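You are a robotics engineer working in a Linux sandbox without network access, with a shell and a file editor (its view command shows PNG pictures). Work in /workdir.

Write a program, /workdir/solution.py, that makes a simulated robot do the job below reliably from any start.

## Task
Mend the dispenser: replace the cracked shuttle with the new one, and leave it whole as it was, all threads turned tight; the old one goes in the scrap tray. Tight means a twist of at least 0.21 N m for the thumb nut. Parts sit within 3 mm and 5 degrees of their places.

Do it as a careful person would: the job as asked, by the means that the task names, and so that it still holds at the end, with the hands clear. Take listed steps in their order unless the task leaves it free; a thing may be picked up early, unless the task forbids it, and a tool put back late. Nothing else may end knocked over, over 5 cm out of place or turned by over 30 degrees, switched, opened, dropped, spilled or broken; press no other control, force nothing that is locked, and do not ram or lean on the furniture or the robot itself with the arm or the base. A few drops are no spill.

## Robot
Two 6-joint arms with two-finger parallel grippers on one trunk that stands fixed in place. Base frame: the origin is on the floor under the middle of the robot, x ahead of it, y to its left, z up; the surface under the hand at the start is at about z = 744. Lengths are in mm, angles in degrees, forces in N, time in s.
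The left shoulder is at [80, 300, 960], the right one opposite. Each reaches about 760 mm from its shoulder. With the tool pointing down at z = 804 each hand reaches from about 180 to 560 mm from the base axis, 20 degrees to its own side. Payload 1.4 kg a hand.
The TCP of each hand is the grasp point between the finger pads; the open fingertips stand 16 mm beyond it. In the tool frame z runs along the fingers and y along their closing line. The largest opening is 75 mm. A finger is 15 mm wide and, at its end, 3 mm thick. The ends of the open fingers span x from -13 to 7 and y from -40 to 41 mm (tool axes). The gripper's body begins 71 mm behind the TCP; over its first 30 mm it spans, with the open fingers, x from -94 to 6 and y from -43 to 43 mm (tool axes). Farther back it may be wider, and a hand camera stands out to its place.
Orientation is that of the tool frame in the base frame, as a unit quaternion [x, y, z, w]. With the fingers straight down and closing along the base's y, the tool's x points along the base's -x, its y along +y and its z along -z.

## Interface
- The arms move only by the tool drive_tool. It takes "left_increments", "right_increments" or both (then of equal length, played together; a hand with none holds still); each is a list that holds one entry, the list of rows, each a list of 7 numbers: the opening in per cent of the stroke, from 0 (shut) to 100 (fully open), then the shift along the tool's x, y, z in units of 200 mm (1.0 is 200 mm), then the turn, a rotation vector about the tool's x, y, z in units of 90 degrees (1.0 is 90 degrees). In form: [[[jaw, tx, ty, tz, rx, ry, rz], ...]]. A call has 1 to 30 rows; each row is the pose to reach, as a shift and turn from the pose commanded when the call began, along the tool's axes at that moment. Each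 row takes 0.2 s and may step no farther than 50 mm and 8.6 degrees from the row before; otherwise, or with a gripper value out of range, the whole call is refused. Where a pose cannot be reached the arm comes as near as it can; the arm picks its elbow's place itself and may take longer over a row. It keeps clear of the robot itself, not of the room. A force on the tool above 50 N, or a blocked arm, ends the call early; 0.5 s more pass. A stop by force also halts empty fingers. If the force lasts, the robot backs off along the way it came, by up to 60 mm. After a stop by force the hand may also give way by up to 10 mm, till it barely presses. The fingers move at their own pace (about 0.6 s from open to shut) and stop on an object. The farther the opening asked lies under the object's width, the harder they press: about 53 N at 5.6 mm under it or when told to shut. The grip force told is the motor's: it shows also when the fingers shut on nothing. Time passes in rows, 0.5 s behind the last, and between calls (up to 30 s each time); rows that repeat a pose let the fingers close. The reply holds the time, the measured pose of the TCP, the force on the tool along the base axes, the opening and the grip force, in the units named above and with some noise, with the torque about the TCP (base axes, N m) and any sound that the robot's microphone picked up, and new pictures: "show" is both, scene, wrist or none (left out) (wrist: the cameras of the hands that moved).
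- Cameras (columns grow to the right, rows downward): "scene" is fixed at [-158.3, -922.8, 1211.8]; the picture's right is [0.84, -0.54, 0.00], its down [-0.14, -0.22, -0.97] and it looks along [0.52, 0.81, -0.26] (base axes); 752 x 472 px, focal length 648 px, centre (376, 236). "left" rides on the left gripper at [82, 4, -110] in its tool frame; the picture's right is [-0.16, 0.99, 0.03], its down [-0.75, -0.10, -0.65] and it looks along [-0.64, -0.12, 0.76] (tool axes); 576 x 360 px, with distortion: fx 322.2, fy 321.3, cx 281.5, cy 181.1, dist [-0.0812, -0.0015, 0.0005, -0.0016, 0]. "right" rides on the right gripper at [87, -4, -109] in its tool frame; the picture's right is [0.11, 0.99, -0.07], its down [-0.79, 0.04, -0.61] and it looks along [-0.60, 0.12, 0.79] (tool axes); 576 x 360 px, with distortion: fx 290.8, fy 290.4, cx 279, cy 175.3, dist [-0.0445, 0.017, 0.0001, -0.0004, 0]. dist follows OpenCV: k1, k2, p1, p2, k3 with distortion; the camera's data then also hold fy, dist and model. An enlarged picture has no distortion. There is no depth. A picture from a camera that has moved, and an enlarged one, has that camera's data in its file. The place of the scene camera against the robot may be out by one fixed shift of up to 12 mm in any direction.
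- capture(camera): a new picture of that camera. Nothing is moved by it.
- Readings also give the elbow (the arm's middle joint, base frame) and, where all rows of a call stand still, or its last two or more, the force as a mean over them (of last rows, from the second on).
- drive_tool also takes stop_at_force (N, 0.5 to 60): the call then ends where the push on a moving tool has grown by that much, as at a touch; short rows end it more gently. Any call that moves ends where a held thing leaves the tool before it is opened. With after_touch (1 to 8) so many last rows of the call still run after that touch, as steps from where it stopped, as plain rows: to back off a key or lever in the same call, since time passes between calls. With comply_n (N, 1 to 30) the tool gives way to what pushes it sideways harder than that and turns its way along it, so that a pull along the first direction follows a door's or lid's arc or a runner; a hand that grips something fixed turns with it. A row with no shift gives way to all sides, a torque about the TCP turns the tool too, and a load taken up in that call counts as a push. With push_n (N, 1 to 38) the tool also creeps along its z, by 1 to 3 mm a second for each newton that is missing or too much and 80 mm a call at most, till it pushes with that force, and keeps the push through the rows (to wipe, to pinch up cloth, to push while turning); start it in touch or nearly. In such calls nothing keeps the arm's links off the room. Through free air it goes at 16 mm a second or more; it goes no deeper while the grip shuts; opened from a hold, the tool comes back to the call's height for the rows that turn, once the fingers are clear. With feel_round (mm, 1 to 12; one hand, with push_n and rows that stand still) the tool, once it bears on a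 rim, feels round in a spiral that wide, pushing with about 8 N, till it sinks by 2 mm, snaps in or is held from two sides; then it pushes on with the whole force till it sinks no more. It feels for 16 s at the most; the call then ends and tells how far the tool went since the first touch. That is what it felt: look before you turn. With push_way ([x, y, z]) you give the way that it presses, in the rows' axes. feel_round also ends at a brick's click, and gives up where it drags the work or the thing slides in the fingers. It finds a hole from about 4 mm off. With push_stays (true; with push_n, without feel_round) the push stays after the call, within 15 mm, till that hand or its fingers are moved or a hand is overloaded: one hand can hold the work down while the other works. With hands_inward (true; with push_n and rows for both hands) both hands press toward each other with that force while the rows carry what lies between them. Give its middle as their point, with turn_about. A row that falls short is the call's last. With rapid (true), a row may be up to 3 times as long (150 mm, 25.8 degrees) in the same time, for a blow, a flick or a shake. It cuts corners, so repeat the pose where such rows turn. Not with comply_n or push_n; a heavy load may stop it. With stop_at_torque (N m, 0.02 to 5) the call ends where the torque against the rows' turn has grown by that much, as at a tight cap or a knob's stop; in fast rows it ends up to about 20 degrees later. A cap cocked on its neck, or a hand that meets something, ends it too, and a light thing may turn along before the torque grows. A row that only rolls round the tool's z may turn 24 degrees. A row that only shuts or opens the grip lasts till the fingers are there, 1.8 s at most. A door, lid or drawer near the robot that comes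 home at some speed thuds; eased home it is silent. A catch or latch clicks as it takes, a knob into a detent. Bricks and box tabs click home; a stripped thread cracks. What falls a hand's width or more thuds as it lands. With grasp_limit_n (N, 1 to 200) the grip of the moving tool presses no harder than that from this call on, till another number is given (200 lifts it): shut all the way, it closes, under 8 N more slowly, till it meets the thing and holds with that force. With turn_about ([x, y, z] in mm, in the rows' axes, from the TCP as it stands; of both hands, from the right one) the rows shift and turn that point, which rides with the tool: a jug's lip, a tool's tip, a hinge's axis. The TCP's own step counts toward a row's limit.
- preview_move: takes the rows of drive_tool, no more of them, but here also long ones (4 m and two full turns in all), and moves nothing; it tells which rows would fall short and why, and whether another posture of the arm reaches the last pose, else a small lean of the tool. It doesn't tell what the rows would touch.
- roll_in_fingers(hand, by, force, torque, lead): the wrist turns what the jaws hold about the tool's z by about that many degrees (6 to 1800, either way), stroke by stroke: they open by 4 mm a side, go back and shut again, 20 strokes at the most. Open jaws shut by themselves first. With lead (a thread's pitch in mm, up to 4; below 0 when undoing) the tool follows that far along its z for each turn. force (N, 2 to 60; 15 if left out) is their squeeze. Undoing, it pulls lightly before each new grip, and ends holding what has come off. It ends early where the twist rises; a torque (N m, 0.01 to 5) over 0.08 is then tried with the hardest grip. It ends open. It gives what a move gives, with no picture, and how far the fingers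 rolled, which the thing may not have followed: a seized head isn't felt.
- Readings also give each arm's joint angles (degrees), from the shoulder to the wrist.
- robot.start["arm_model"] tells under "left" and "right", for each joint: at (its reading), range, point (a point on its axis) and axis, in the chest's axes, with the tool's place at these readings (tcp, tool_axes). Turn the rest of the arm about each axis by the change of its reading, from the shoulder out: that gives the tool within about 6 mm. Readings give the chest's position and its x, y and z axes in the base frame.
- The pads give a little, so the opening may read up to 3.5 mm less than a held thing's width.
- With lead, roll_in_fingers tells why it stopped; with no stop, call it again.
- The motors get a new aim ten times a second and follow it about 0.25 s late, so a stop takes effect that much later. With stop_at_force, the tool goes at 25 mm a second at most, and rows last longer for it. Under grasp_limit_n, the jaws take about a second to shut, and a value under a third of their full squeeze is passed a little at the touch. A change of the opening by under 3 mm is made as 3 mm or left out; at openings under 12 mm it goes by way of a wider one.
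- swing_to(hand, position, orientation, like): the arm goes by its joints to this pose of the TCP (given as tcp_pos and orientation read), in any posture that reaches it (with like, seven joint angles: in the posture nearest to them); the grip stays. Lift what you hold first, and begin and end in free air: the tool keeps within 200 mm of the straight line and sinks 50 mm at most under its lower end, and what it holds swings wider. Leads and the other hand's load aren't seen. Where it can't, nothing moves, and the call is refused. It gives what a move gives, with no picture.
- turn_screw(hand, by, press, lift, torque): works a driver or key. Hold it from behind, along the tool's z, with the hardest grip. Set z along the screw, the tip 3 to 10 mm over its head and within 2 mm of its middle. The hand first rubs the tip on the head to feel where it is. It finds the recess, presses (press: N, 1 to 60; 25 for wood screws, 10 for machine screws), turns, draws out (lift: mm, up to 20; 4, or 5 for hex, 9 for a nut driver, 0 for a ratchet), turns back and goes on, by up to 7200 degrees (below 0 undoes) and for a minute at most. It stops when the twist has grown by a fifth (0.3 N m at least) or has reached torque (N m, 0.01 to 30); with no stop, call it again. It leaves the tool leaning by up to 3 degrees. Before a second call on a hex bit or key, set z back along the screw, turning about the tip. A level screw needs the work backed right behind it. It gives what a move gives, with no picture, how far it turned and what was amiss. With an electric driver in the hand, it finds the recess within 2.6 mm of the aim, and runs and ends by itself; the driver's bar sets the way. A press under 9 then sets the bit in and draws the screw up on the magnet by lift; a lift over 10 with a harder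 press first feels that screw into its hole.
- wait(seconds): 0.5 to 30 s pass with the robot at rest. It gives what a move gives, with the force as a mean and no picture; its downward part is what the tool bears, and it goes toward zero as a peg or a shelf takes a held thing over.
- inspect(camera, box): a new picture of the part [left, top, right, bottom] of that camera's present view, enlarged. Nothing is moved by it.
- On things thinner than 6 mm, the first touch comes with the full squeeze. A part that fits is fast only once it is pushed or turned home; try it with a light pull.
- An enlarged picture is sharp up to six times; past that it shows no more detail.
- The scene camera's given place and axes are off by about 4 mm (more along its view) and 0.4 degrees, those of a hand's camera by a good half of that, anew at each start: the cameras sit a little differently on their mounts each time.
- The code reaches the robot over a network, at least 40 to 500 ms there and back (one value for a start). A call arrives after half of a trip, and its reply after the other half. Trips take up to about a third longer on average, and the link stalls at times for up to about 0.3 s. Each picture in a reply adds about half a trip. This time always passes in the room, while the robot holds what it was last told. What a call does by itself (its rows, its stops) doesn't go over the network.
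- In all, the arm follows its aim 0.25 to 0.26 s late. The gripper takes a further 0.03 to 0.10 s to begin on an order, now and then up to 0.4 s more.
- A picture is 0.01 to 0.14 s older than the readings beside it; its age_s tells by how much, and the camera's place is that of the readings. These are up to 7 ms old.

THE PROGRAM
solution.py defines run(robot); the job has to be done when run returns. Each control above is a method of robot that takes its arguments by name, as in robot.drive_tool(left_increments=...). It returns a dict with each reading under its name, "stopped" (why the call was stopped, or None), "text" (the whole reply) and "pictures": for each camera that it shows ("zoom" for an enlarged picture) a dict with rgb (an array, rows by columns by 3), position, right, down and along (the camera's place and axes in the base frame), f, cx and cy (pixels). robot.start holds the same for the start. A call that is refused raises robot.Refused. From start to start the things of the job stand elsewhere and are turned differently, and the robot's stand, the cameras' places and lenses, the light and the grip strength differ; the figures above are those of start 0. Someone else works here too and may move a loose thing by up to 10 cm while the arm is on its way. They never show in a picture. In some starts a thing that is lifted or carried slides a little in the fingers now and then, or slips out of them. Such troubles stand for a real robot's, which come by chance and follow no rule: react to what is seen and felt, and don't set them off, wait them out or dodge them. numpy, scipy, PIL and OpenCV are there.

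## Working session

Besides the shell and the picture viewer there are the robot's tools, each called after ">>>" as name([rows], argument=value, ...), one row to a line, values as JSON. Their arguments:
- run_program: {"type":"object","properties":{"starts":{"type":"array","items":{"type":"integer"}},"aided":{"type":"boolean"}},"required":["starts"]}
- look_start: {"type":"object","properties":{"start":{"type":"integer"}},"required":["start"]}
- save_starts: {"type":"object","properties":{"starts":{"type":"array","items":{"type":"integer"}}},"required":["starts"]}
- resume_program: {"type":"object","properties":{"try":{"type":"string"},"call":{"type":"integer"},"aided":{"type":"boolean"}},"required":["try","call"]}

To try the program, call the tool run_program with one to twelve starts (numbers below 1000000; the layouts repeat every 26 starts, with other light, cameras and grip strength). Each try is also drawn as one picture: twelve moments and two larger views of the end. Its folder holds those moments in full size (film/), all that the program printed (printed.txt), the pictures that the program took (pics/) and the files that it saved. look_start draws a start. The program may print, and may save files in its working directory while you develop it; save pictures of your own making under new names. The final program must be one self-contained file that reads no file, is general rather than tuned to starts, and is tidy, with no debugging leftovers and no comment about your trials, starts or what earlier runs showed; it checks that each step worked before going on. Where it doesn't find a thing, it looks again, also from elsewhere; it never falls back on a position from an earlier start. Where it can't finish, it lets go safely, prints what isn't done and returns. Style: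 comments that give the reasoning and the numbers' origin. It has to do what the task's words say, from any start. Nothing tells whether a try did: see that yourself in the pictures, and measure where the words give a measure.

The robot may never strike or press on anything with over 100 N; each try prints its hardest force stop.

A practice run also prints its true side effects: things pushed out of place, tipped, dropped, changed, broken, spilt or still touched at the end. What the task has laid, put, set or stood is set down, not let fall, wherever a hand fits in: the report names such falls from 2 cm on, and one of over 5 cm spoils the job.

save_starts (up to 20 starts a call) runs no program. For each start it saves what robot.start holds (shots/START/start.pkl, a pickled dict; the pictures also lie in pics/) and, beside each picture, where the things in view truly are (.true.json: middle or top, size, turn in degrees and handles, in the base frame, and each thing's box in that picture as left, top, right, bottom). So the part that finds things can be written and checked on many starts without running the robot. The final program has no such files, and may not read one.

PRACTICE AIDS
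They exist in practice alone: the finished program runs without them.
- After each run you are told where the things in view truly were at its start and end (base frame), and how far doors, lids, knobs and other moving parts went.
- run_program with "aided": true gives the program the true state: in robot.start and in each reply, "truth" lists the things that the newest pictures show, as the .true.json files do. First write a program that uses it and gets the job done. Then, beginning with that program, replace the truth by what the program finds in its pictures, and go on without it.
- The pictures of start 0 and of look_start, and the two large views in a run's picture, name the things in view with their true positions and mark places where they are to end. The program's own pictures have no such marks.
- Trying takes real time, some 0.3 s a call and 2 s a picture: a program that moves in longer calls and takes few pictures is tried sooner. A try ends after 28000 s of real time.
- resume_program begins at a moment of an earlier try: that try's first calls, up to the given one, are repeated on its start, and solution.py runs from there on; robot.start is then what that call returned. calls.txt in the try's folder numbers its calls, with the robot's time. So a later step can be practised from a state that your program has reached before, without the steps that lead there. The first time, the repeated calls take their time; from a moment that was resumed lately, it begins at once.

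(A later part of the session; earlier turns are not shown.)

```bash
cd /workdir && cat lib/f_find.py lib/g_scene.py
```

```text
# ---------------------------------------------------------------------------
# Finding things anywhere in a picture
# ---------------------------------------------------------------------------

# Hue, how far the cameras' colour casts may shift it, and least saturation.
RED, TEAL, STRAW, BRASS = (346, 28, 0.33), (175, 35, 0.5), (50, 18, 0.25), (42, 20, 0.45)
# A map of the table within the arms' reach: rows go along x, columns along y.
CELL = 2.
MAP = np.dstack(np.mgrid[200:900:CELL, -560:560:CELL])


def patches(view, mask, level):
    """The larger patches of a mask, as rectangles on a level within reach: (middle, direction, length, width)."""
    count, labels, stats, _ = cv2.connectedComponentsWithStats(cv2.dilate(mask.astype(np.uint8), np.ones((5, 5))))
    for label in sorted(range(1, count), key=lambda n: -stats[n, cv2.CC_STAT_AREA])[:12]:
        pixels = np.argwhere((labels == label) & mask)[:, ::-1]
        if len(pixels) > 30:
            points = view.on_level(pixels[::len(pixels) // 2000 + 1], level)
            middle, sides, angle = cv2.minAreaRect(points[:, :2].astype(np.float32))
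            if (MAP[0, 0] < middle).all() and (middle < MAP[-1, -1]).all():
                yield np.array(middle), angle + 90 * (sides[0] < sides[1]), max(sides), min(sides)


def find(view, bodies, guesses, doubt, others, colour=None, reach=24):
    """The best fit from several rough guesses, and its share of matching edges.

    The first of the bodies has to be well in view, and to show the colour if one is given.
    """
    ranked = []
    for T in guesses:
        step, match = slide(view, [(b, T @ P) for b, P in bodies], others, reach)
        ranked.append((match, T, step @ T))
    best = None, 0.
    for _, T, guess in sorted(ranked, key=lambda entry: -entry[0])[:5]:
        T, share = search([view], bodies, T, doubt, others, reach=8, guess=guess)
        dots = apply(T @ bodies[0][1], bodies[0][0].dots)
        dots += 0.2 * (dots.mean(0) - dots)
        shown = view.sees(view.project(dots))
        for body, P in others:
            shown &= ~body.hides(apply(inv(P), view.camera[:3, 3]), apply(inv(P), dots), 0.)
        columns, rows = np.round(view.project(dots[shown])).astype(int).T
        if share > best[1] and shown.mean() > 0.4 and (not colour or view.coloured(colour)[rows, columns].mean() > 0.3):
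            best = T, share
    return best


def from_above(view, image, level):
    """An image of a view, laid out on the map as if all it shows were on one level."""
    pixels = view.project(np.dstack([MAP, np.full(MAP.shape[:2], level)]))
    return cv2.remap(image.astype(np.float32), pixels.astype(np.float32), None, cv2.INTER_LINEAR)


def on_map(chart, points):
    cells = np.clip(np.round((points[..., :2] - MAP[0, 0]) / CELL).astype(int), 0, np.array(MAP.shape[:2]) - 1)
    return chart[cells[..., 0], cells[..., 1]]


def find_tray(view, others, table):
    """The tray shows the same rectangle, about 110 by 170 mm, on the level of its rim and of its floor.

    Returns its pose, its half width and half length, and how well its weakest side matches.
    """
    shown = (view.clear > 0) & ~view.cover(others, 3) & ~view.coloured((0, 181, 0.55))
    field = 0
    for level, weight in ((TRAY_RIM, 0.6), (TRAY_FLOOR / 2, 0.4)):
        known = cv2.erode(from_above(view, shown, table + level), np.ones((5, 5)))[..., None]
        field += weight * np.dstack([edge_field(from_above(view, view.tone, table + level)) * known, 1 - known])
    best, side = (None, None, 0.), 640
    for angle in range(0, 180, 3):
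        warp = cv2.getRotationMatrix2D((MAP.shape[1] / 2, MAP.shape[0] / 2), angle, 1.)
        warp[:, 2] += (side - np.array(MAP.shape[1::-1])) / 2
        cosine, sine, hidden = cv2.split(cv2.warpAffine(field, warp, (side, side)))
        across = cosine * math.cos(math.radians(2 * angle)) + sine * math.sin(math.radians(2 * angle))
        pairs = []
        for axis, strength, run, halves in ((1, across, (1, 74), range(24, 31)), (0, -across, (46, 1), range(37, 47))):
            # A hidden stretch counts as a faint edge.
            lines = cv2.blur(strength + 0.18 * hidden, run)
            pairs.append([cv2.min(np.roll(lines, half, axis), np.roll(lines, -half, axis)) for half in halves])
        long_sides, ends = (functools.reduce(cv2.max, pair) for pair in pairs)
        _, match, _, (column, row) = cv2.minMaxLoc((long_sides + ends + 2 * cv2.min(long_sides, ends)) / 4)
        if match > best[2]:
            y, x = cv2.invertAffineTransform(warp) @ [column, row, 1]
            halves = [CELL * (least + np.argmax([p[row, column] for p in pair])) for pair, least in zip(pairs, (24, 37))]
            best = upright(np.r_[MAP[0, 0] + CELL * np.array([x, y]), table], 90 - angle), halves, match
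    return best


def chart_table(views, bodies, table):
    """Two maps: how far the table goes on from each place, and how far it is to what stands behind it."""
    things = np.ones(MAP.shape[:2], np.uint8)
    for body, T in bodies:
        corners = (apply(T, body.starts)[:, 1::-1] - MAP[0, 0, ::-1]) / CELL
        cv2.fillConvexPoly(things, cv2.convexHull(corners.astype(np.int32)), 0)
    apart = CELL * cv2.distanceTransform(things, cv2.DIST_L2, 3)
    votes = np.zeros(MAP.shape[:2])
    for view in views:
        shown = (view.clear > 0) & ~view.cover(bodies, 6) & (view.rgb.min(2) < 235)
        seen = (from_above(view, shown, table) > 0.99) & (apart > 12)
        near = seen & (apart < 40)
        if near.sum() > 1000:
            # Bare table has the tint of what lies around the things, and no edge parts it from there.
            tone = from_above(view, cv2.GaussianBlur(view.tone, (0, 0), 1.5), table) + 1
            tint = tone / tone.sum(2, keepdims=True)
            alike = np.linalg.norm(tint - np.median(tint[near], 0), axis=2) < 0.015
            plain = from_above(view, np.linalg.norm(view.edges, axis=2), table) < 0.17
            count, labels = cv2.connectedComponents((seen & alike & plain).astype(np.uint8), connectivity=4)
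            joined = np.bincount(labels[near], minlength=count) > 150
            votes += seen * np.where(joined[labels] & (labels > 0), 1, -1)
    bare = (votes > 0) | (apart <= 12)
    behind = (votes < 0) & (apart > 55) & (np.cumsum(bare, 0) * CELL > 50)
    standing = cv2.morphologyEx(behind.astype(np.uint8), cv2.MORPH_OPEN, np.ones((15, 15)))
    bare = cv2.morphologyEx(bare.astype(np.uint8), cv2.MORPH_CLOSE, np.ones((11, 11)))
    bare |= binary_fill_holes(bare) & (apart < 55)  # the things' shadows
    return (CELL * cv2.distanceTransform(np.pad(bare[1:-1, 1:-1], 1), cv2.DIST_L2, 3),
            CELL * cv2.distanceTransform(1 - standing, cv2.DIST_L2, 3))
# ---------------------------------------------------------------------------
# What the robot believes, and how it keeps that true by looking
# ---------------------------------------------------------------------------

# A shape that lies on its thing finds 0.65 to 0.95 of its edges; a stray fit finds under 0.45.
MATCH = 0.52


class Scene:
    def __init__(self, robot):
        self.link = Link(robot)
        self.arms = [Arm(self.link, side) for side in ("left", "right")]
        self.base = Thing("dispenser")
        self.hopper = Thing("hopper", self.base, np.eye(4))
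        self.top = Thing("top plate", self.hopper, np.eye(4))
        self.nuts = [Thing("thumb nut", self.base, colour=BRASS) for _ in range(2)]
        self.old = Thing("cracked shuttle", self.base, colour=STRAW)
        self.new = Thing("new shuttle", colour=TEAL)
        self.tray = Thing("scrap tray")
        self.things = [self.base, self.hopper, self.top, *self.nuts, self.old, self.new, self.tray]
        self.table = 744.  # the robot's data give this to a centimetre; calibrate() measures it
        self.size = self.place = self.table_room = self.back_room = None
        self.resize(1.)

    def resize(self, size):
        self.size, parts = size, Parts(size)
        self.base.body, self.hopper.body, self.top.body = parts.base, parts.guide, parts.top
        self.hopper.width = PLATE_WIDTH * size
        for nut, x in zip(self.nuts, (-ROD_X, ROD_X)):
            nut.body, nut.width, nut.local = parts.nut, NUT_WIDTH * size, shift(x * size, 0, NUT_SEAT * size)
        for shuttle in (self.old, self.new):
            shuttle.body, shuttle.width = parts.shuttle, SHUTTLE_WIDTH * size
        self.old.local = shift(z=CHANNEL_FLOOR * size)

    def at(self, x=0., y=0., z=0.):
        """The frame of a landmark on the dispenser."""
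        return self.base.where() @ shift(x * self.size, y * self.size, z * self.size)

    def other(self, arm):
        return self.arms[arm is self.arms[0]]

    def placed(self, *besides):
        return [t.placed() for t in self.things if t.known() and t not in besides]

    def room(self, arm, *besides, alone=False):
        other = self.other(arm)
        return Room(arm, None if alone else other.balls(other.angles(), other.width()),
                    [t for t in self.things if t.known() and t not in besides], self.table)

    # ---- going about ----

    def go(self, arm, goal, opening=None):
        """Travel through free air."""
        arm.leave()
        if norm((goal - arm.where())[:3, 3]) > 120:
            arm.residue, arm.trim = np.zeros(6), np.zeros(6)
        arm.opening = arm.opening if opening is None else opening
        arm.play(self.room(arm).path(goal, max(arm.opening, arm.width())))
        if norm((goal - arm.where())[:3, 3]) > 25:
            arm.relax()
            raise Trouble(f"something holds the {arm.side} arm up")

    def stand_by(self, arm):
        """Fold the arm, out of the other one's way and with the fingers over anything on the table."""
        heading = math.copysign(25, arm.linkage.root[1])
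        spot = arm.linkage.root + 210 * about(2, heading)[:, 0]
        goal = hand_at((*spot[:2], self.table + 270), heading, 10)
        if norm((goal - arm.where())[:3, 3]) > 30:
            self.go(arm, goal)

    def face(self, arm, point, turn, tilt, distance):
        """Look between the open fingertips at a place, from as nearly that side and distance as the arm can."""
        room, azimuth, eye = self.room(arm), bearing(point - arm.linkage.root), arm.mount[:3, 3]
        for part, farther, flatter in itertools.product((1, 0.75, 0.5, 0.25), (0, 50, 120), (0, 10, 20, 30)):
            R = hand_axes(azimuth + part * turn, tilt + flatter)
            goal = pose(R, point - R @ (eye + (TIP - eye) * (distance + farther) / norm(TIP - eye)))
            if arm.slack(goal) > 6 and room.clearance(arm.angles_for(goal), STROKE) > 28:
                self.go(arm, goal, STROKE)
                return True
        return False

    # ---- looking ----

    def picture(self, arm, *enlarged):
        view, other = arm.picture(*enlarged), self.other(arm)
        keep_view(view)  #DBG
        points, radii = other.balls(other.angles(), other.width())
        for pixel, radius, depth in zip(view.project(points), radii, apply(inv(view.camera), points)[:, 2]):
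            if depth > 2 * radius:
                cv2.circle(view.clear, pixel.astype(int).tolist(), int((radius + 3) * view.focal[0] / depth), 0, -1)
        return view

    def overviews(self, arms):
        """Pictures of the table from high up, one place after another. The fingers hide another part in each."""
        for (x, y, heading), opening in zip([(300, 230, -25), (300, 230, 5), (370, 130, -45), (330, 130, -5),
                                             (260, 330, -10), (300, 230, 35)], itertools.cycle((STROKE, 15))):
            for arm in arms:
                side = np.sign(arm.linkage.root[1])
                goals = [hand_at((x, side * y, self.table + 275), side * heading, tilt) for tilt in (5, 12, 20, 30)]
                self.go(arm, max(goals, key=lambda goal: min(arm.slack(goal), 3)), opening)
                yield arm, self.picture(arm)

    def spot_dispenser(self, view):
        frame = self.base.local
        self.base.local = np.eye(4)
        bodies = [t.placed() for t in self.things if t.known() and isinstance(t.carrier, Thing) or t is self.base]
        self.base.local = frame
        guesses = [upright((*middle, self.table), direction + turn)
                   for middle, direction, length, width in patches(view, view.coloured(RED), self.table + NUT_SEAT)
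                   if 60 < length < 200 and 20 < width < 110 for turn in range(0, 360, 15)]
        if frame is not None:
            # The camera may be rolled by some degrees, and nearer or farther than it is read.
            middle = apply(frame, 80 * UP)
            ray = middle - view.camera[:3, 3]
            guesses += [nudged(frame, np.r_[farther * ray, roll * ray / norm(ray)], middle)
                        for farther in (-0.05, 0, 0.05) for roll in (-6, -3, 0, 3, 6)]
        return find(view, bodies, guesses, (20, 20, 20, 4, 4, 10), [], reach=50)

    def spot(self, view, thing):
        """Where a view shows a loose thing, and how well; for the tray also its body."""
        others = self.placed(thing)
        if thing is self.tray:
            return self.spot_tray(view, others)
        mask = view.coloured(thing.colour)
        if thing in self.nuts:
            mask &= ~view.cover([t.placed() for t in (*self.nuts, self.old) if t is not thing and t.known()], 2)
            levels = self.table + self.size * np.array([0, 9.8, GUIDE_SEAT, 74.6, NUT_SEAT])  # all it can lie on
            guesses = [shift(*middle, z) for z in levels for middle, _, length, _ in patches(view, mask, z + 12)
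                       if 15 < length < 60 and on_map(self.table_room, middle) > 0
                       and (z == self.table or norm(middle - self.base.where()[:2, 3]) < 100)]
            doubt = (8, 8, 2, 1, 1, 0.01)
        else:
            if thing is self.old:
                mask &= ~view.cover([t.placed() for t in (self.base, *self.nuts) if t.known()], 2)
            guesses = [upright((*middle, self.table), direction + turn)
                       for middle, direction, length, width in patches(view, mask, self.table + 15)
                       if 60 < length < 240 and 15 < width < 110 for turn in (-90, 90)]
            doubt = (15, 15, 4, 1.5, 1.5, 10)
        return *find(view, [(thing.body, np.eye(4))], guesses, doubt, others, thing.colour), thing.body

    def spot_tray(self, view, others):
        """Find the tray's rectangle, then let its three measures creep to where most edges match."""
        T, halves, match = find_tray(view, others, self.table)
        if match < 0.2:
            return None, 0., None

        def attempt(measures):
            return *fit([view], [(tray_body(*measures), np.eye(4))], T, (5, 5, 1, 0.7, 0.7, 3), others), measures

        best = attempt(np.r_[halves, TRAY_RIM])
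        for step, e in itertools.product((3, 1.5, 1.5, 0.7), np.eye(3)):
            T = best[0]
            best = max([best] + [attempt(best[2] + sign * step * e) for sign in (-1, 1)], key=lambda found: found[1])
        log('tray', match, halves, best[1], best[2], best[0][:3, 3], bearing(best[0][:3, 0]))  #DBG
        return best[0], min(best[1], 2.2 * match), tray_body(*best[2])

    def note(self, thing, views):
        """Take a loose thing's place from the view that shows it best. Returns whether any does."""
        T, share, body = max((self.spot(view, thing) for view in views), key=lambda found: found[1])
        log('note', thing.name, share, T if T is None else (T[:3, 3], bearing(T[:3, 0])))  #DBG
        if share > MATCH + 0.08:
            thing.body = body
            thing.put(upright(T[:3, 3], bearing(T[:3, 0])))
        elif share > MATCH - 0.1:
            thing.last_seen = T
        return share > MATCH + 0.08

    def seek(self, thing):
        """Look for a thing: where it was last, then all over the table, then with the scene camera."""
        arms = [arm for arm in self.arms if not any(t.carrier is arm for t in self.things)]

        def from_close_by():
            if thing.known():
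                thing.lose()
            if thing.last_seen is None:
                return False
            point, thing.last_seen = thing.last_seen[:3, 3] * [1, 1, 0.5] + self.table / 2 * UP, None
            for arm in sorted(arms, key=lambda a: norm(point - a.linkage.root)):
                self.stand_by(self.other(arm))
                for turn in (0, 55, -55):
                    if self.face(arm, point, turn, 0, 340) and self.note(thing, [self.picture(arm)]):
                        return True
            return False

        def scene_view():
            yield None, View(self.link.call("capture", camera="scene")["pictures"]["scene"])

        if not from_close_by():
            for _, view in itertools.chain(self.overviews(arms), scene_view()):
                self.note(thing, [view])
                if from_close_by():
                    return
            raise Trouble(f"the {thing.name} is nowhere to be seen")

    def look(self, arm, *enlarged):
        """Take a picture, and an enlarged one if asked, and correct the hand's pose by the dispenser in them."""
        views = [self.picture(arm)] + ([self.picture(arm, *enlarged)] if enlarged else [])
        fixed = [self.base] + [self.hopper, self.top] * (self.hopper.carrier is self.base)
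        place, tool = self.base.where(), arm.where()
        bodies, others = [(t.body, inv(place) @ t.where()) for t in fixed], self.placed(*fixed)
        T, share = search(views[:1], bodies, place, (5, 5, 5, 1, 1, 2), others, tool[:3, 3])
        if share < MATCH + 0.08:
            T, share = max((T, share), self.spot_dispenser(views[0]), key=lambda found: found[1])
        if share < MATCH:
            overlay('lost', views[0], [(b, T @ P) for b, P in bodies]); log('look lost', share)  #DBG
            raise Trouble("the dispenser isn't seen where it was")
        if enlarged:
            T = fit(views, bodies, T, (1, 1, 1, 0.5, 0.5, 0.5), others, tool[:3, 3], (5, 3, 2))[0]
        # Small differences are the arm's; larger ones mean that the dispenser has moved.
        arm.residue = np.zeros(6)
        seen = arm.where() @ inv(tool) @ T
        now = upright((*apply(seen, 100 * UP)[:2], place[2, 3]), bearing(seen[:3, 0]))
        moved = np.linalg.norm(offset(place, now).reshape(2, 3), axis=1)
        if (moved > [5, 2]).any() and self.other(arm).way_out is None:
            self.base.put(now)
        arm.correct(self.base.where() @ inv(T) @ tool)
        for view in views:
            view.camera = arm.where() @ arm.mount
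        log('look', arm.side, share, 'res', arm.residue, 'moved', moved)  #DBG
        if (np.linalg.norm(offset(place, T).reshape(2, 3), axis=1) > [20, 10]).any():
            raise Trouble("the dispenser has moved")
        return views

    def refine(self, views, thing, doubt, pivot=None):
        """Fit a thing near where it is believed to be, going by the last view first. Returns whether it is there.

        A thing that may have swung about a pivot is tried at several angles about its most doubtful axis.
        """
        scale, place, found = views[-1].focal[0] / views[0].focal[0], thing.where(), []
        swing = np.r_[0, 0, 0, max(doubt[3:]) * place[:3, np.argmax(doubt[3:])]]
        for part in (0,) if pivot is None else (0, 0.8, -0.8, 1.6, -1.6):
            T, share = search(views[::-1], [(thing.body, np.eye(4))], place, doubt, self.placed(thing), pivot,
                              int(3 * min(doubt[:2]) * scale) + 1, math.sqrt(scale), nudged(place, part * swing, pivot))
            found.append((share - 0.03 * abs(part), T))
        share, T = max(found, key=lambda entry: entry[0])
        log('refine', thing.name, share, offset(np.eye(4), inv(place) @ T))  #DBG
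        overlay(thing.name[:3], views[-1], [(thing.body, T)], self.placed(thing))  #DBG
        if share > MATCH - 0.1:
            thing.put(T, thing.carrier)
        return share > MATCH - 0.1

    # ---- the first look round ----

    def calibrate(self, sightings):
        """Fit the joints' offsets and the dispenser's place and size to sightings of it.

        A sighting is (arm, read angles, the dispenser's pose before the camera if it were of size 1).
        The offsets are a few degrees, the size within some percent, the table within a centimetre.
        """
        def misses(x):
            middle = shift(z=100)
            place, rows = upright(x[12:15], x[15]) @ middle, [x[:12] / 2.5, [(x[14] - 744) / 10, (x[16] - 1) / 0.05]]
            for arm, q, T in sightings:
                first = 6 * self.arms.index(arm)
                seen = arm.linkage.tool(q + x[first:first + 6]) @ arm.mount @ pose(T[:3, :3], x[16] * T[:3, 3])
                rows.append(offset(place, seen @ middle) / [1, 1, 1, 0.25, 0.25, 0.25] * 300 / norm(T[:3, 3]))
            return np.concatenate(rows)

        place = self.base.where()
        result = least_squares(misses, np.r_[np.zeros(12), place[:3, 3], bearing(place[:3, 0]), 1], x_scale="jac")
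        for arm, offsets in zip(self.arms, result.x[:12].reshape(2, 6)):
            arm.offsets = offsets
        self.base.put(upright(result.x[12:15], result.x[15]))
        self.table = result.x[14]
        self.resize(result.x[16])
        log('calib', result.x[:16], round(result.x[16] * 1000), 'worst', np.abs(result.fun).max())  #DBG
        return np.abs(result.fun).max()

    def survey(self):
        """Find the dispenser, measure it and the arms against each other, and find the other things."""
        for arm in self.arms:
            arm.relax()
            T = arm.where()
            if T[2, 3] < self.table + 240:
                arm.move(pose(T[:3, :3] @ about(1, -12), (*T[:2, 3], self.table + 250)), 30)
        self.base.local = self.new.local = self.tray.local = None
        overviews = ((arm, arm.angles(), arm.width(), view) for arm, view in self.overviews(self.arms))
        shots = list(itertools.islice(overviews, 4))
        for arm in self.arms:
            first = View(self.link.start["pictures"][arm.side]), self.link.start[arm.side + "_gripper_width"]
            arm.learn_mount([first] + [(view, width) for a, _, width, view in shots if a is arm])
        sightings = []

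        def sight(arm, q, view):
            view.camera = arm.pose_at(q) @ arm.mount
            T, share = self.spot_dispenser(view)
            log('sight', arm.side, share)  #DBG
            if share > MATCH + 0.08:
                self.base.put(T)
                T = inv(view.camera) @ T
                sightings.append((arm, q, pose(T[:3, :3], T[:3, 3] / self.size)))
                if self.calibrate(sightings) > 8:
                    raise Trouble("the pictures disagree on where the dispenser stands")

        for arm, q, _, view in shots:
            sight(arm, q, view)
        while not sightings:
            shots.append(next(overviews, None))
            if shots[-1] is None:
                raise Trouble("the dispenser is nowhere to be seen")
            sight(*shots[-1][:2], shots[-1][3])
        for arm in self.arms[::-1]:
            self.stand_by(self.other(arm))
            for turn, tilt, distance in ((0, 5, 400), (-50, 15, 300), (0, 35, 300), (50, 15, 300), (0, 5, 270)):
                if self.face(arm, self.at(z=95)[:3, 3], turn, tilt, distance):
                    shots.append((arm, arm.angles(), arm.width(), self.picture(arm)))
                    sight(arm, arm.angles(), shots[-1][3])
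            if sum(a is arm for a, _, _ in sightings) < 3:
                raise Trouble(f"the {arm.side} camera doesn't show the dispenser well enough")
        views = [view for *_, view in shots]
        for arm, q, _, view in shots:
            view.camera = arm.pose_at(q) @ arm.mount
        self.kept = (sightings, [(a, q, w, View.__new__(View)) for a, q, w, v in shots]); [k[3].__dict__.update({a: b for a, b in v.__dict__.items() if a not in ('tone', 'edges')}) for k, v in zip(self.kept[1], views)]  #DBG
        if not self.note(self.new, views):
            self.seek(self.new)
        self.note(self.tray, views[:4])
        self.seek(self.tray)
        self.place = self.base.where()
        self.table_room, self.back_room = chart_table(views, self.placed(), self.table)
```

```bash
cd /workdir && cat lib/h_handling.py lib/i_nuts.py
```

```text
# ---------------------------------------------------------------------------
# Taking things, and setting them down
# ---------------------------------------------------------------------------

# Things travel this far over the table: clear of the tray's rim, and not far to fall if they slip.
HOVER = 44 * UP
# The doubt in the pose of a shuttle that can only have slid along its channel.
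IN_CHANNEL = (0.5, 4, 0.3, 0.3, 0.01, 0.3)


def nut_grasp(heading, tilt):
    """The pads' middle on the nut's axis, their tips 3 mm over what it sits on."""
    return hand_at(about(2, heading) @ [-3.5, 0, 3], heading, tilt)


def shuttle_grasps(size):
    """Ways to carry a shuttle, each with its merit: by its sides, best at its middle, or by the faces of its knob."""
    return ([(1.5 - abs(y) / 50, hand_at((0, y - 5 * way, 5), 90 * way, tilt))
             for y, tilt, way in itertools.product((0, -25, 25), (12, 26, 37, 47), (1, -1))]
            + [(0.6, hand_at((-5 * way, KNOB * size, 18 * size), 90 - 90 * way, tilt))
               for tilt, way in itertools.product((12, 26, 42, 52), (1, -1))])


class Handling(Scene):
    def see(self, arm, thing):
        """Look at a thing that lies under the open hand, and bring its place up to date."""
        if thing is self.hopper:
            self.look(arm)
            return
        if thing.carrier is None:
            views = [self.picture(arm)]
            doubt = (8, 8, 4, 1, 1, 0.01 if thing in self.nuts else 6)
        else:
            views = self.look(arm)
            doubt = (5, 5, 0.2, 0.5, 0.5, 0.01) if thing in self.nuts else IN_CHANNEL
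        # From the hover a loose thing is sought afresh, which also tells a shuttle's two ends apart.
        if thing.carrier is None and arm.way_out is None and self.note(thing, views):
            return
        if not self.refine(views, thing, doubt) and not self.note(thing, views):
            thing.lose()
            raise Trouble(f"the {thing.name} isn't where it was")

    def take(self, arm, thing, grasp, spare, way_out=HOVER):
        """Grip a thing. grasp is the tool's pose in its frame; the fingers open by `spare` more than its width."""
        planned, lengthwise = thing.where(), self.lengthwise(thing, grasp)
        if thing in (self.old, self.new):
            thing.width = self.size * (KNOB_WIDTH if lengthwise else SHUTTLE_WIDTH)

        def goal():
            self.see(arm, thing)
            T = thing.where()
            T = pose(planned[:3, :3], T[:3, 3]) if thing in self.nuts else T
            if (np.linalg.norm(offset(planned, T).reshape(2, 3), axis=1) > [18, 12]).any():
                raise Trouble(f"the {thing.name} lies otherwise than it seemed")
            return T @ grasp

        self.go(arm, shift(*way_out) @ planned @ grasp, min(thing.width + spare, STROKE))
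        T = goal()
        arm.move(shift(*0.8 * way_out) @ T)
        arm.way_out = way_out
        arm.settle(shift(z=3) @ T, 2.5)
        arm.glide(goal(), tremor=0.7)
        local = inv(arm.where()) @ thing.where()
        arm.grip(0)
        if not arm.holds(thing.width):
            raise Trouble(f"the fingers shut to {arm.width():.0f} mm, which isn't the {thing.name}")
        # The pads centre what they hold and square it up.
        up = local[:3, 2] * [1, 0, 1] / math.hypot(local[0, 2], local[2, 2])
        across = np.array([0, math.copysign(1, local[1, int(lengthwise)]), 0])
        axes = [np.cross(across, up), across, up] if lengthwise else [across, np.cross(up, across), up]
        thing.carrier, thing.local = arm, pose(np.transpose(axes), (local[0, 3], inv(grasp)[1, 3], local[2, 3]))

    def lengthwise(self, thing, grasp):
        """Whether the fingers close along a thing's y. A nut counts as held along its x."""
        return thing not in self.nuts and abs(grasp[1, 1]) > 0.7

    def feel_load(self, thing):
        if not thing.carrier.holds(thing.width):
            raise Trouble(f"the {thing.name} has slipped out of the fingers")

    def see_load(self, views, thing):
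        """Find how a thing lies in the fingers. Between flat pads it can only slide and pitch."""
        self.feel_load(thing)
        doubt = (1, 3, 3, 6, 0.7, 0.01 if thing in self.nuts else 0.7)
        if self.lengthwise(thing, thing.local):
            doubt = (3, 1, 3, 3, 6, 0.7)
        return self.refine(views, thing, doubt, apply(thing.carrier.where(), PADS))

    def set_down(self, thing, spot, spare, way_out=HOVER):
        """Lower a held thing from over a spot until it rests there, and let go."""
        arm = thing.carrier
        goal = spot @ inv(thing.local)
        self.feel_load(thing)
        if thing not in self.nuts:
            arm.settle(shift(*0.8 * way_out) @ goal, 2.5)
        arm.way_out = way_out
        arm.move(shift(z=10) @ goal, 12)
        if arm.glide(shift(z=-4) @ goal, 5, tremor=0.5)[2] < -14:
            raise Trouble(f"the {thing.name} meets something on its way down")
        self.feel_load(thing)
        T = thing.where()
        arm.release(thing.width + spare)
        thing.put(upright((*T[:2, 3], apply(spot, thing.body.starts)[:, 2].min()), bearing(T[:3, 0])))
        arm.leave()

    def ease(self, room, T):
        """The merit of coming down round a shuttle; less if the hand gets near what stands at the back."""
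        opening = SHUTTLE_WIDTH * self.size + 26
        merit = room.merit([T, shift(*HOVER) @ T], opening)
        if merit > 0.3:
            points, radii = room.arm.balls(room.arm.angles_for(T), opening)
            merit = min(merit, max(0.3, (on_map(self.back_room, points) - radii).min() / 30))
        return merit

    def free_spots(self, thing):
        """Poses in which a thing could lie on bare table, each with its merit."""
        room, dice = self.room(self.arms[0], thing), np.random.default_rng(0)
        for cell in dice.permutation(MAP[(self.table_room > 40) & (MAP[..., 0] < 650) & (abs(MAP[..., 1]) < 400)]):
            spot = upright((*cell, self.table), dice.uniform(0, 360))
            dots = apply(spot, thing.body.dots)
            merit = min(on_map(self.table_room, dots).min() / 35, room.gaps(dots).min() / 30)
            if merit > 0.6:
                yield merit, spot

    def plan(self, thing, holds, use):
        """The best hold to begin with, and where to lay the thing for another hold (None if it will do).

        Holds are (merit, arm, grasp); use(arm, grasp) is their merit for what comes next. Merits are
        multiplied like chances, and each laying down costs a fifth.
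        """
        def chances(merits):
            return np.sqrt(np.clip(merits, 0, 1.2) / 1.2)

        rooms = {arm: self.room(arm, thing, alone=True) for arm in self.arms}
        if thing.carrier in self.arms:
            first, holds = np.r_[1, np.zeros(len(holds))], [(1.5, thing.carrier, inv(thing.local))] + holds
        else:
            first = chances([min(merit, self.ease(rooms[arm], thing.where() @ grasp)) for merit, arm, grasp in holds])
        worth, spots = chances([use(arm, grasp) for _, arm, grasp in holds]), [None] * len(holds)
        if (first * worth).max() <= 0.7 * worth.max():
            free = list(itertools.islice(self.free_spots(thing), 300))
            table = chances([[min(free_merit, merit, self.ease(rooms[arm], spot @ grasp)) for merit, arm, grasp in holds]
                             for free_merit, spot in free]).reshape(-1, len(holds))
            for _, (row, (_, spot)) in itertools.product(range(3), zip(table, free)):
                through = row * (row * worth).max() * (0.8 - norm((spot - thing.where())[:3, 3]) / 4000)
                for better in np.flatnonzero(through > worth):
                    worth[better], spots[better] = through[better], spot
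        best = np.argmax(first * worth)
        if first[best] * worth[best] < 0.1:
            raise Trouble(f"no arm can take the {thing.name} as it is needed")
        log('PLAN', (first * worth).max(), holds[best][1].side, 'tilt', 180 - lean(holds[best][2]), holds[best][2][:3, 3], None if spots[best] is None else (spots[best][:3, 3], bearing(spots[best][:3, 0])))  #DBG
        return *holds[best][1:], spots[best]

    def bring(self, thing, grasps, use):
        """Get a shuttle into a hand so that it can be used, and return that arm."""
        holds = [(merit, arm, grasp) for arm in self.arms for merit, grasp in grasps + shuttle_grasps(self.size)]
        for _ in range(6):
            if not thing.known():
                self.seek(thing)
            arm, grasp, spot = self.plan(thing, holds, use)
            self.stand_by(self.other(arm))
            if thing.carrier is not arm:
                self.take(arm, thing, grasp, 26)
                arm.leave()
                self.see_load([self.picture(arm)], thing)
            if spot is None:
                return arm
            self.go(arm, shift(*HOVER) @ spot @ inv(thing.local))
            self.set_down(thing, spot, 26)
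        raise Trouble(f"the {thing.name} doesn't come to lie as it is needed")
# ---------------------------------------------------------------------------
# The thumb nuts
# ---------------------------------------------------------------------------

PITCH = 1.  # of a 6 mm thread
# Twists (N m) for stops, which go by what lies beyond the joints' friction. A free nut stays under SNUG.
# TIGHT is half as much again as the task asks, and about what the pads can hold on the nut's rim.
SNUG, ASKED, TIGHT = 0.1, 0.21, 0.33
# A single reading of the twist includes the joints' friction, up to 0.2 N m on a free nut.
STIFF = 0.35
# A nut that is off waits on the top plate, midway between its rod and the knob: this part of the way to the rod.
BERTH = 0.56


class NutHand:
    """A hand at a nut on its rod. It is tilted, since the arm can't point straight down this far out and
    this high, and so it turns the nut by swinging round it, stroke by stroke."""

    def __init__(self, scene, nut, rod):
        self.scene, self.nut, self.rod = scene, nut, rod
        seat, options = scene.at(rod, 0, NUT_SEAT)[:3, 3], []
        for arm, tilt in itertools.product(scene.arms, (25, 33, 41)):
            room = scene.room(arm, *scene.things, alone=True)
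            headings = bearing(seat - arm.linkage.root) + np.arange(-80, 81, 5)
            free = [room.merit([shift(*seat + z * UP) @ nut_grasp(h, tilt) for z in (0, 20)], 42) > 0.5 for h in headings]
            for good, run in itertools.groupby(zip(free, headings), key=lambda entry: entry[0]):
                run = [heading for _, heading in run]
                options.append((good * (run[-1] - run[0]) - 1.5 * tilt, arm, tilt, run[0], run[-1]))
        _, self.arm, self.tilt, self.low, self.high = max(options, key=lambda option: option[0])
        if max(option[0] for option in options) < -20:
            raise Trouble("neither arm can turn the nut where it is")
        self.middle, self.opening = (self.low + self.high) / 2, nut.width + 17
        self.press = 4.
        log('NUTHAND', self.arm.side, self.tilt, self.low, self.high)  #DBG
        if nut.carrier is not scene.other(self.arm):
            scene.stand_by(scene.other(self.arm))

    @property
    def rise(self):
        """How far the nut stands over its seat."""
        return self.nut.local[2, 3] - NUT_SEAT * self.scene.size

    @rise.setter
    def rise(self, height):
        self.nut.put(self.scene.at(self.rod, 0, NUT_SEAT) @ shift(z=height), self.scene.base)

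    def heading(self):
        return self.middle + wrap(bearing(self.arm.where()[:3, 1]) - 90 - self.middle)

    def at(self, heading, higher=0.):
        return shift(*self.nut.where()[:3, 3] + higher * UP) @ nut_grasp(heading, self.tilt)

    def arc(self, start, end, pace, press=0.):
        count = max(1, math.ceil(abs(end - start) / pace))
        return [self.arm.pressing(self.at(h), -press * UP) for h in np.linspace(start, end, count + 1)[1:]]

    def measure(self, closely=False):
        """See where the hand is, and how high the nut stands."""
        views = self.scene.look(self.arm, *[apply(self.nut.where(), 5 * UP), 70] * closely)
        if not self.scene.refine(views, self.nut, (0.2, 0.2, 3, 0.5, 0.5, 0.01)):
            raise Trouble("the thumb nut isn't seen on its rod")
        self.rise = self.rise
        log('RISE', self.rise)  #DBG

    def approach(self, heading):
        self.scene.go(self.arm, self.at(heading, 30), self.opening)
        self.measure()
        self.arm.move(self.at(heading, 24))
        self.arm.way_out = 30 * UP
        self.arm.settle(self.at(heading, 1), 2.5)

    def stroke(self, start, end, press=0., pace=20.):
        """Open, swing to the start, shut and turn the nut to the end."""
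        now = self.heading()
        back, turn = self.arc(now, start, 20), self.arc(start, end, pace, press)
        loosen = self.arc(now, now, 1) * 2 if self.arm.opening == 0 else []
        openings = [0, self.opening][:len(loosen)] + [self.opening] * (len(back) + 1) + [0] * (len(turn) + 1)
        self.arm.play(loosen + back + back[-1:] * 2 + turn, openings)
        if not self.arm.holds(self.nut.width):
            raise Trouble("the fingers have missed the thumb nut")
        self.rise += PITCH * (end - start) / 360
        log('  twist', self.twist())  #DBG

    def twist(self):
        return self.arm.twist(self.nut.where()[:3, 3])

    def let_go(self):
        self.arm.release(self.opening)
        self.arm.leave()

    def stood_firm(self, before):
        """Whether the dispenser has kept its pose. It stands free, so if not, it is pressed down harder from now on."""
        self.measure()
        turned = abs(offset(before, self.scene.base.where())[5]) > 3
        self.press += 8 * turned
        if self.press > 20:
            raise Trouble("the dispenser turns along with the thumb nut")
        return not turned

    def break_loose(self):
        """The first turn is short, in case the dispenser turns along."""
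        while True:
            before = self.scene.base.where()
            self.stroke(self.middle - 8, self.middle, self.press, 2)
            self.arm.play(self.arc(self.heading(), self.heading(), 1))
            if self.stood_firm(before):
                return

    def unscrew(self):
        """Ends with the nut in the hand, over its rod."""
        self.approach(self.middle - 8)
        self.break_loose()
        aside = self.handy(self.scene.at(BERTH * self.rod, 0, NUT_SEAT)[:3, 3])
        turned = measured = 0.
        while turned < 12 * 360:
            self.stroke(self.low, self.high)
            turned += self.high - self.low
            if turned - measured > 600:
                self.measure()
                measured = turned
            # About five turns of thread hold it. A light pull then lifts it 9 mm or more, but before that under 4.
            if self.rise > 4.4 or turned > 6 * 360:
                self.stroke(aside, aside)
                grasp, height = inv(self.arm.where()) @ self.nut.where(), self.arm.where()[2, 3]
                self.arm.play([self.arm.pressing(self.at(aside, 14))] * 2)
                log('PULL', self.rise, self.arm.where()[2, 3] - height)  #DBG
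                if self.arm.where()[2, 3] - height > 6:
                    self.nut.put(upright((self.arm.where() @ grasp)[:3, 3], self.heading() - 90), self.arm)
                    return
        raise Trouble("the thumb nut doesn't come off")

    def handy(self, point):
        """The heading from which the fingers have most room around a nut at this point."""
        room, headings = self.scene.room(self.arm, self.nut), np.arange(self.low + 5, self.high - 4, 5)
        merits = [room.merit([shift(*point + z * UP) @ nut_grasp(h, self.tilt) for z in (8, 30)], self.nut.width + 12)
                  - abs(h - self.middle) / 500 for h in headings]
        return headings[np.argmax(merits)]

    def carry(self, x):
        """Bring the held nut over a place on the top plate. It passes close over the rod, so a slip is no great fall.

        Returns the hand's heading.
        """
        scene, arm = self.scene, self.arm
        heading = np.clip(self.heading(), self.low + 5, self.high - 5)
        here, there = self.nut.where()[:3, 3], scene.at(x, 0, ROD_TOP)[:3, 3] + 4 * UP
        goal = self.upright_at(there, heading) @ inv(self.nut.local)
        if norm(there - here) > 60:
            scene.go(arm, shift(z=15) @ goal)
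        elif here[2] < there[2] - 1:
            arm.settle(shift(*(here - there)[:2]) @ goal, 2)
        arm.way_out = 20 * UP
        arm.settle(goal, 2)
        return heading

    def park(self):
        scene = self.scene
        scene.see_load(scene.look(self.arm), self.nut)
        heading = self.carry(BERTH * self.rod)
        scene.set_down(self.nut, self.upright_at(scene.at(BERTH * self.rod, 0, NUT_SEAT)[:3, 3], heading), 11, 28 * UP)
        self.nut.put(self.nut.where(), scene.top)
        scene.see(self.arm, self.nut)

    def upright_at(self, point, heading):
        """The held nut's pose when it stands at a point, with the hand at a heading."""
        return upright(point, heading + math.copysign(90, self.nut.local[1, 0]))

    def fetch(self):
        scene, nut = self.scene, self.nut
        if not nut.known():
            scene.seek(nut)
            scene.stand_by(scene.other(self.arm))
        room, point = scene.room(self.arm, nut), nut.where()[:3, 3]
        if point[2] > scene.at(z=NUT_SEAT - 10)[2, 3]:
            grasp = nut_grasp(self.handy(point), self.tilt)
        else:
            grasp = max((nut_grasp(heading, tilt) for tilt in (25, 12, 37, 47) for heading in range(0, 360, 10)),
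                        key=lambda g: room.merit([shift(*point + z * UP) @ g for z in (4, 30)], nut.width + 13))
        scene.take(self.arm, nut, inv(nut.where()) @ shift(*point) @ grasp, 13, 28 * UP)

    def set_on_rod(self):
        """The nut drops 6 mm onto the rod if it comes down within a millimetre of it; else it stays on top."""
        scene, arm = self.scene, self.arm
        heading = self.carry(self.rod)

        def over(height, aside=0 * UP):
            top = scene.at(self.rod, 0, ROD_TOP)[:3, 3]
            return self.upright_at(top + aside + height * UP, heading) @ inv(self.nut.local)

        for attempt in range(12):
            # The first tries go to the place seen, the later ones round it in a widening spiral.
            aside = 0.6 * math.sqrt(max(attempt - 1, 0)) * about(2, 137 * attempt)[:, 0]
            if attempt % 3 == 0:
                if not scene.see_load(scene.look(arm, scene.at(self.rod, 0, ROD_TOP + 3)[:3, 3], 65), self.nut):
                    raise Trouble("the thumb nut lies askew in the fingers")
            arm.settle(over(3, aside), 1.)
            miss = arm.glide(over(-4, aside), 2.5, -UP, tremor=0.6)
            scene.feel_load(self.nut)
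            log('PECK', attempt, miss)  #DBG
            if miss[2] > -1.5:
                self.rise = (ROD_TOP - NUT_SEAT) * scene.size - 6
                arm.way_out = 30 * UP
                return
            arm.move(over(6))
        raise Trouble("the thumb nut doesn't go onto its rod")

    def screw(self, way):
        """Screw the nut down by so many mm. Returns whether it ran freely."""
        angle = 360 * way / PITCH
        count = math.ceil(angle / (self.high - self.low))
        for _ in range(count):
            self.stroke(self.middle + angle / count / 2, self.middle - angle / count / 2, 1.5)
            if self.twist() > STIFF:
                return False
        return True

    def run_down(self):
        """Screw the nut down to just over the plate. Alone it can't be tightened: it would only tip the plate.

        Its height is seen to 0.7 mm, so it is left that far up.
        """
        for _ in range(6):
            if self.rise < 2.6:
                self.screw(self.rise - 0.7)
                return
            if not self.screw(min(self.rise - 1.6, 2)):
                self.stroke(self.low, self.high)  # it has begun crooked
            self.measure(bool(self.rise < 2.6))
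        raise Trouble(f"the thumb nut stays {self.rise:.1f} mm over the plate")

    def wring(self, twist, angle, pace):
        """Turn the nut on until the twist is reached. Returns how far it went; infinity if the angle wasn't enough."""
        start = min(self.high, self.middle + angle / 2)
        self.approach(start)
        before = self.scene.base.where()
        self.stroke(start, start, self.press)
        turn, start = self.arc(start, 2 * self.middle - start, pace, self.press), self.heading()
        stopped = self.arm.play(turn, stop_at_torque=twist)
        turned = start - self.heading() if stopped else math.inf
        log('WRING', stopped, start - self.heading(), twist)  #DBG
        self.let_go()
        if not stopped and twist > SNUG:
            self.stood_firm(before)
        return turned

    def slacken(self, angle):
        self.approach(self.middle - angle / 2)
        self.stroke(self.middle - angle / 2, self.middle + angle / 2, self.press, 3)
        log('WRING', True, -angle, 0.1)  #DBG
        self.let_go()
```

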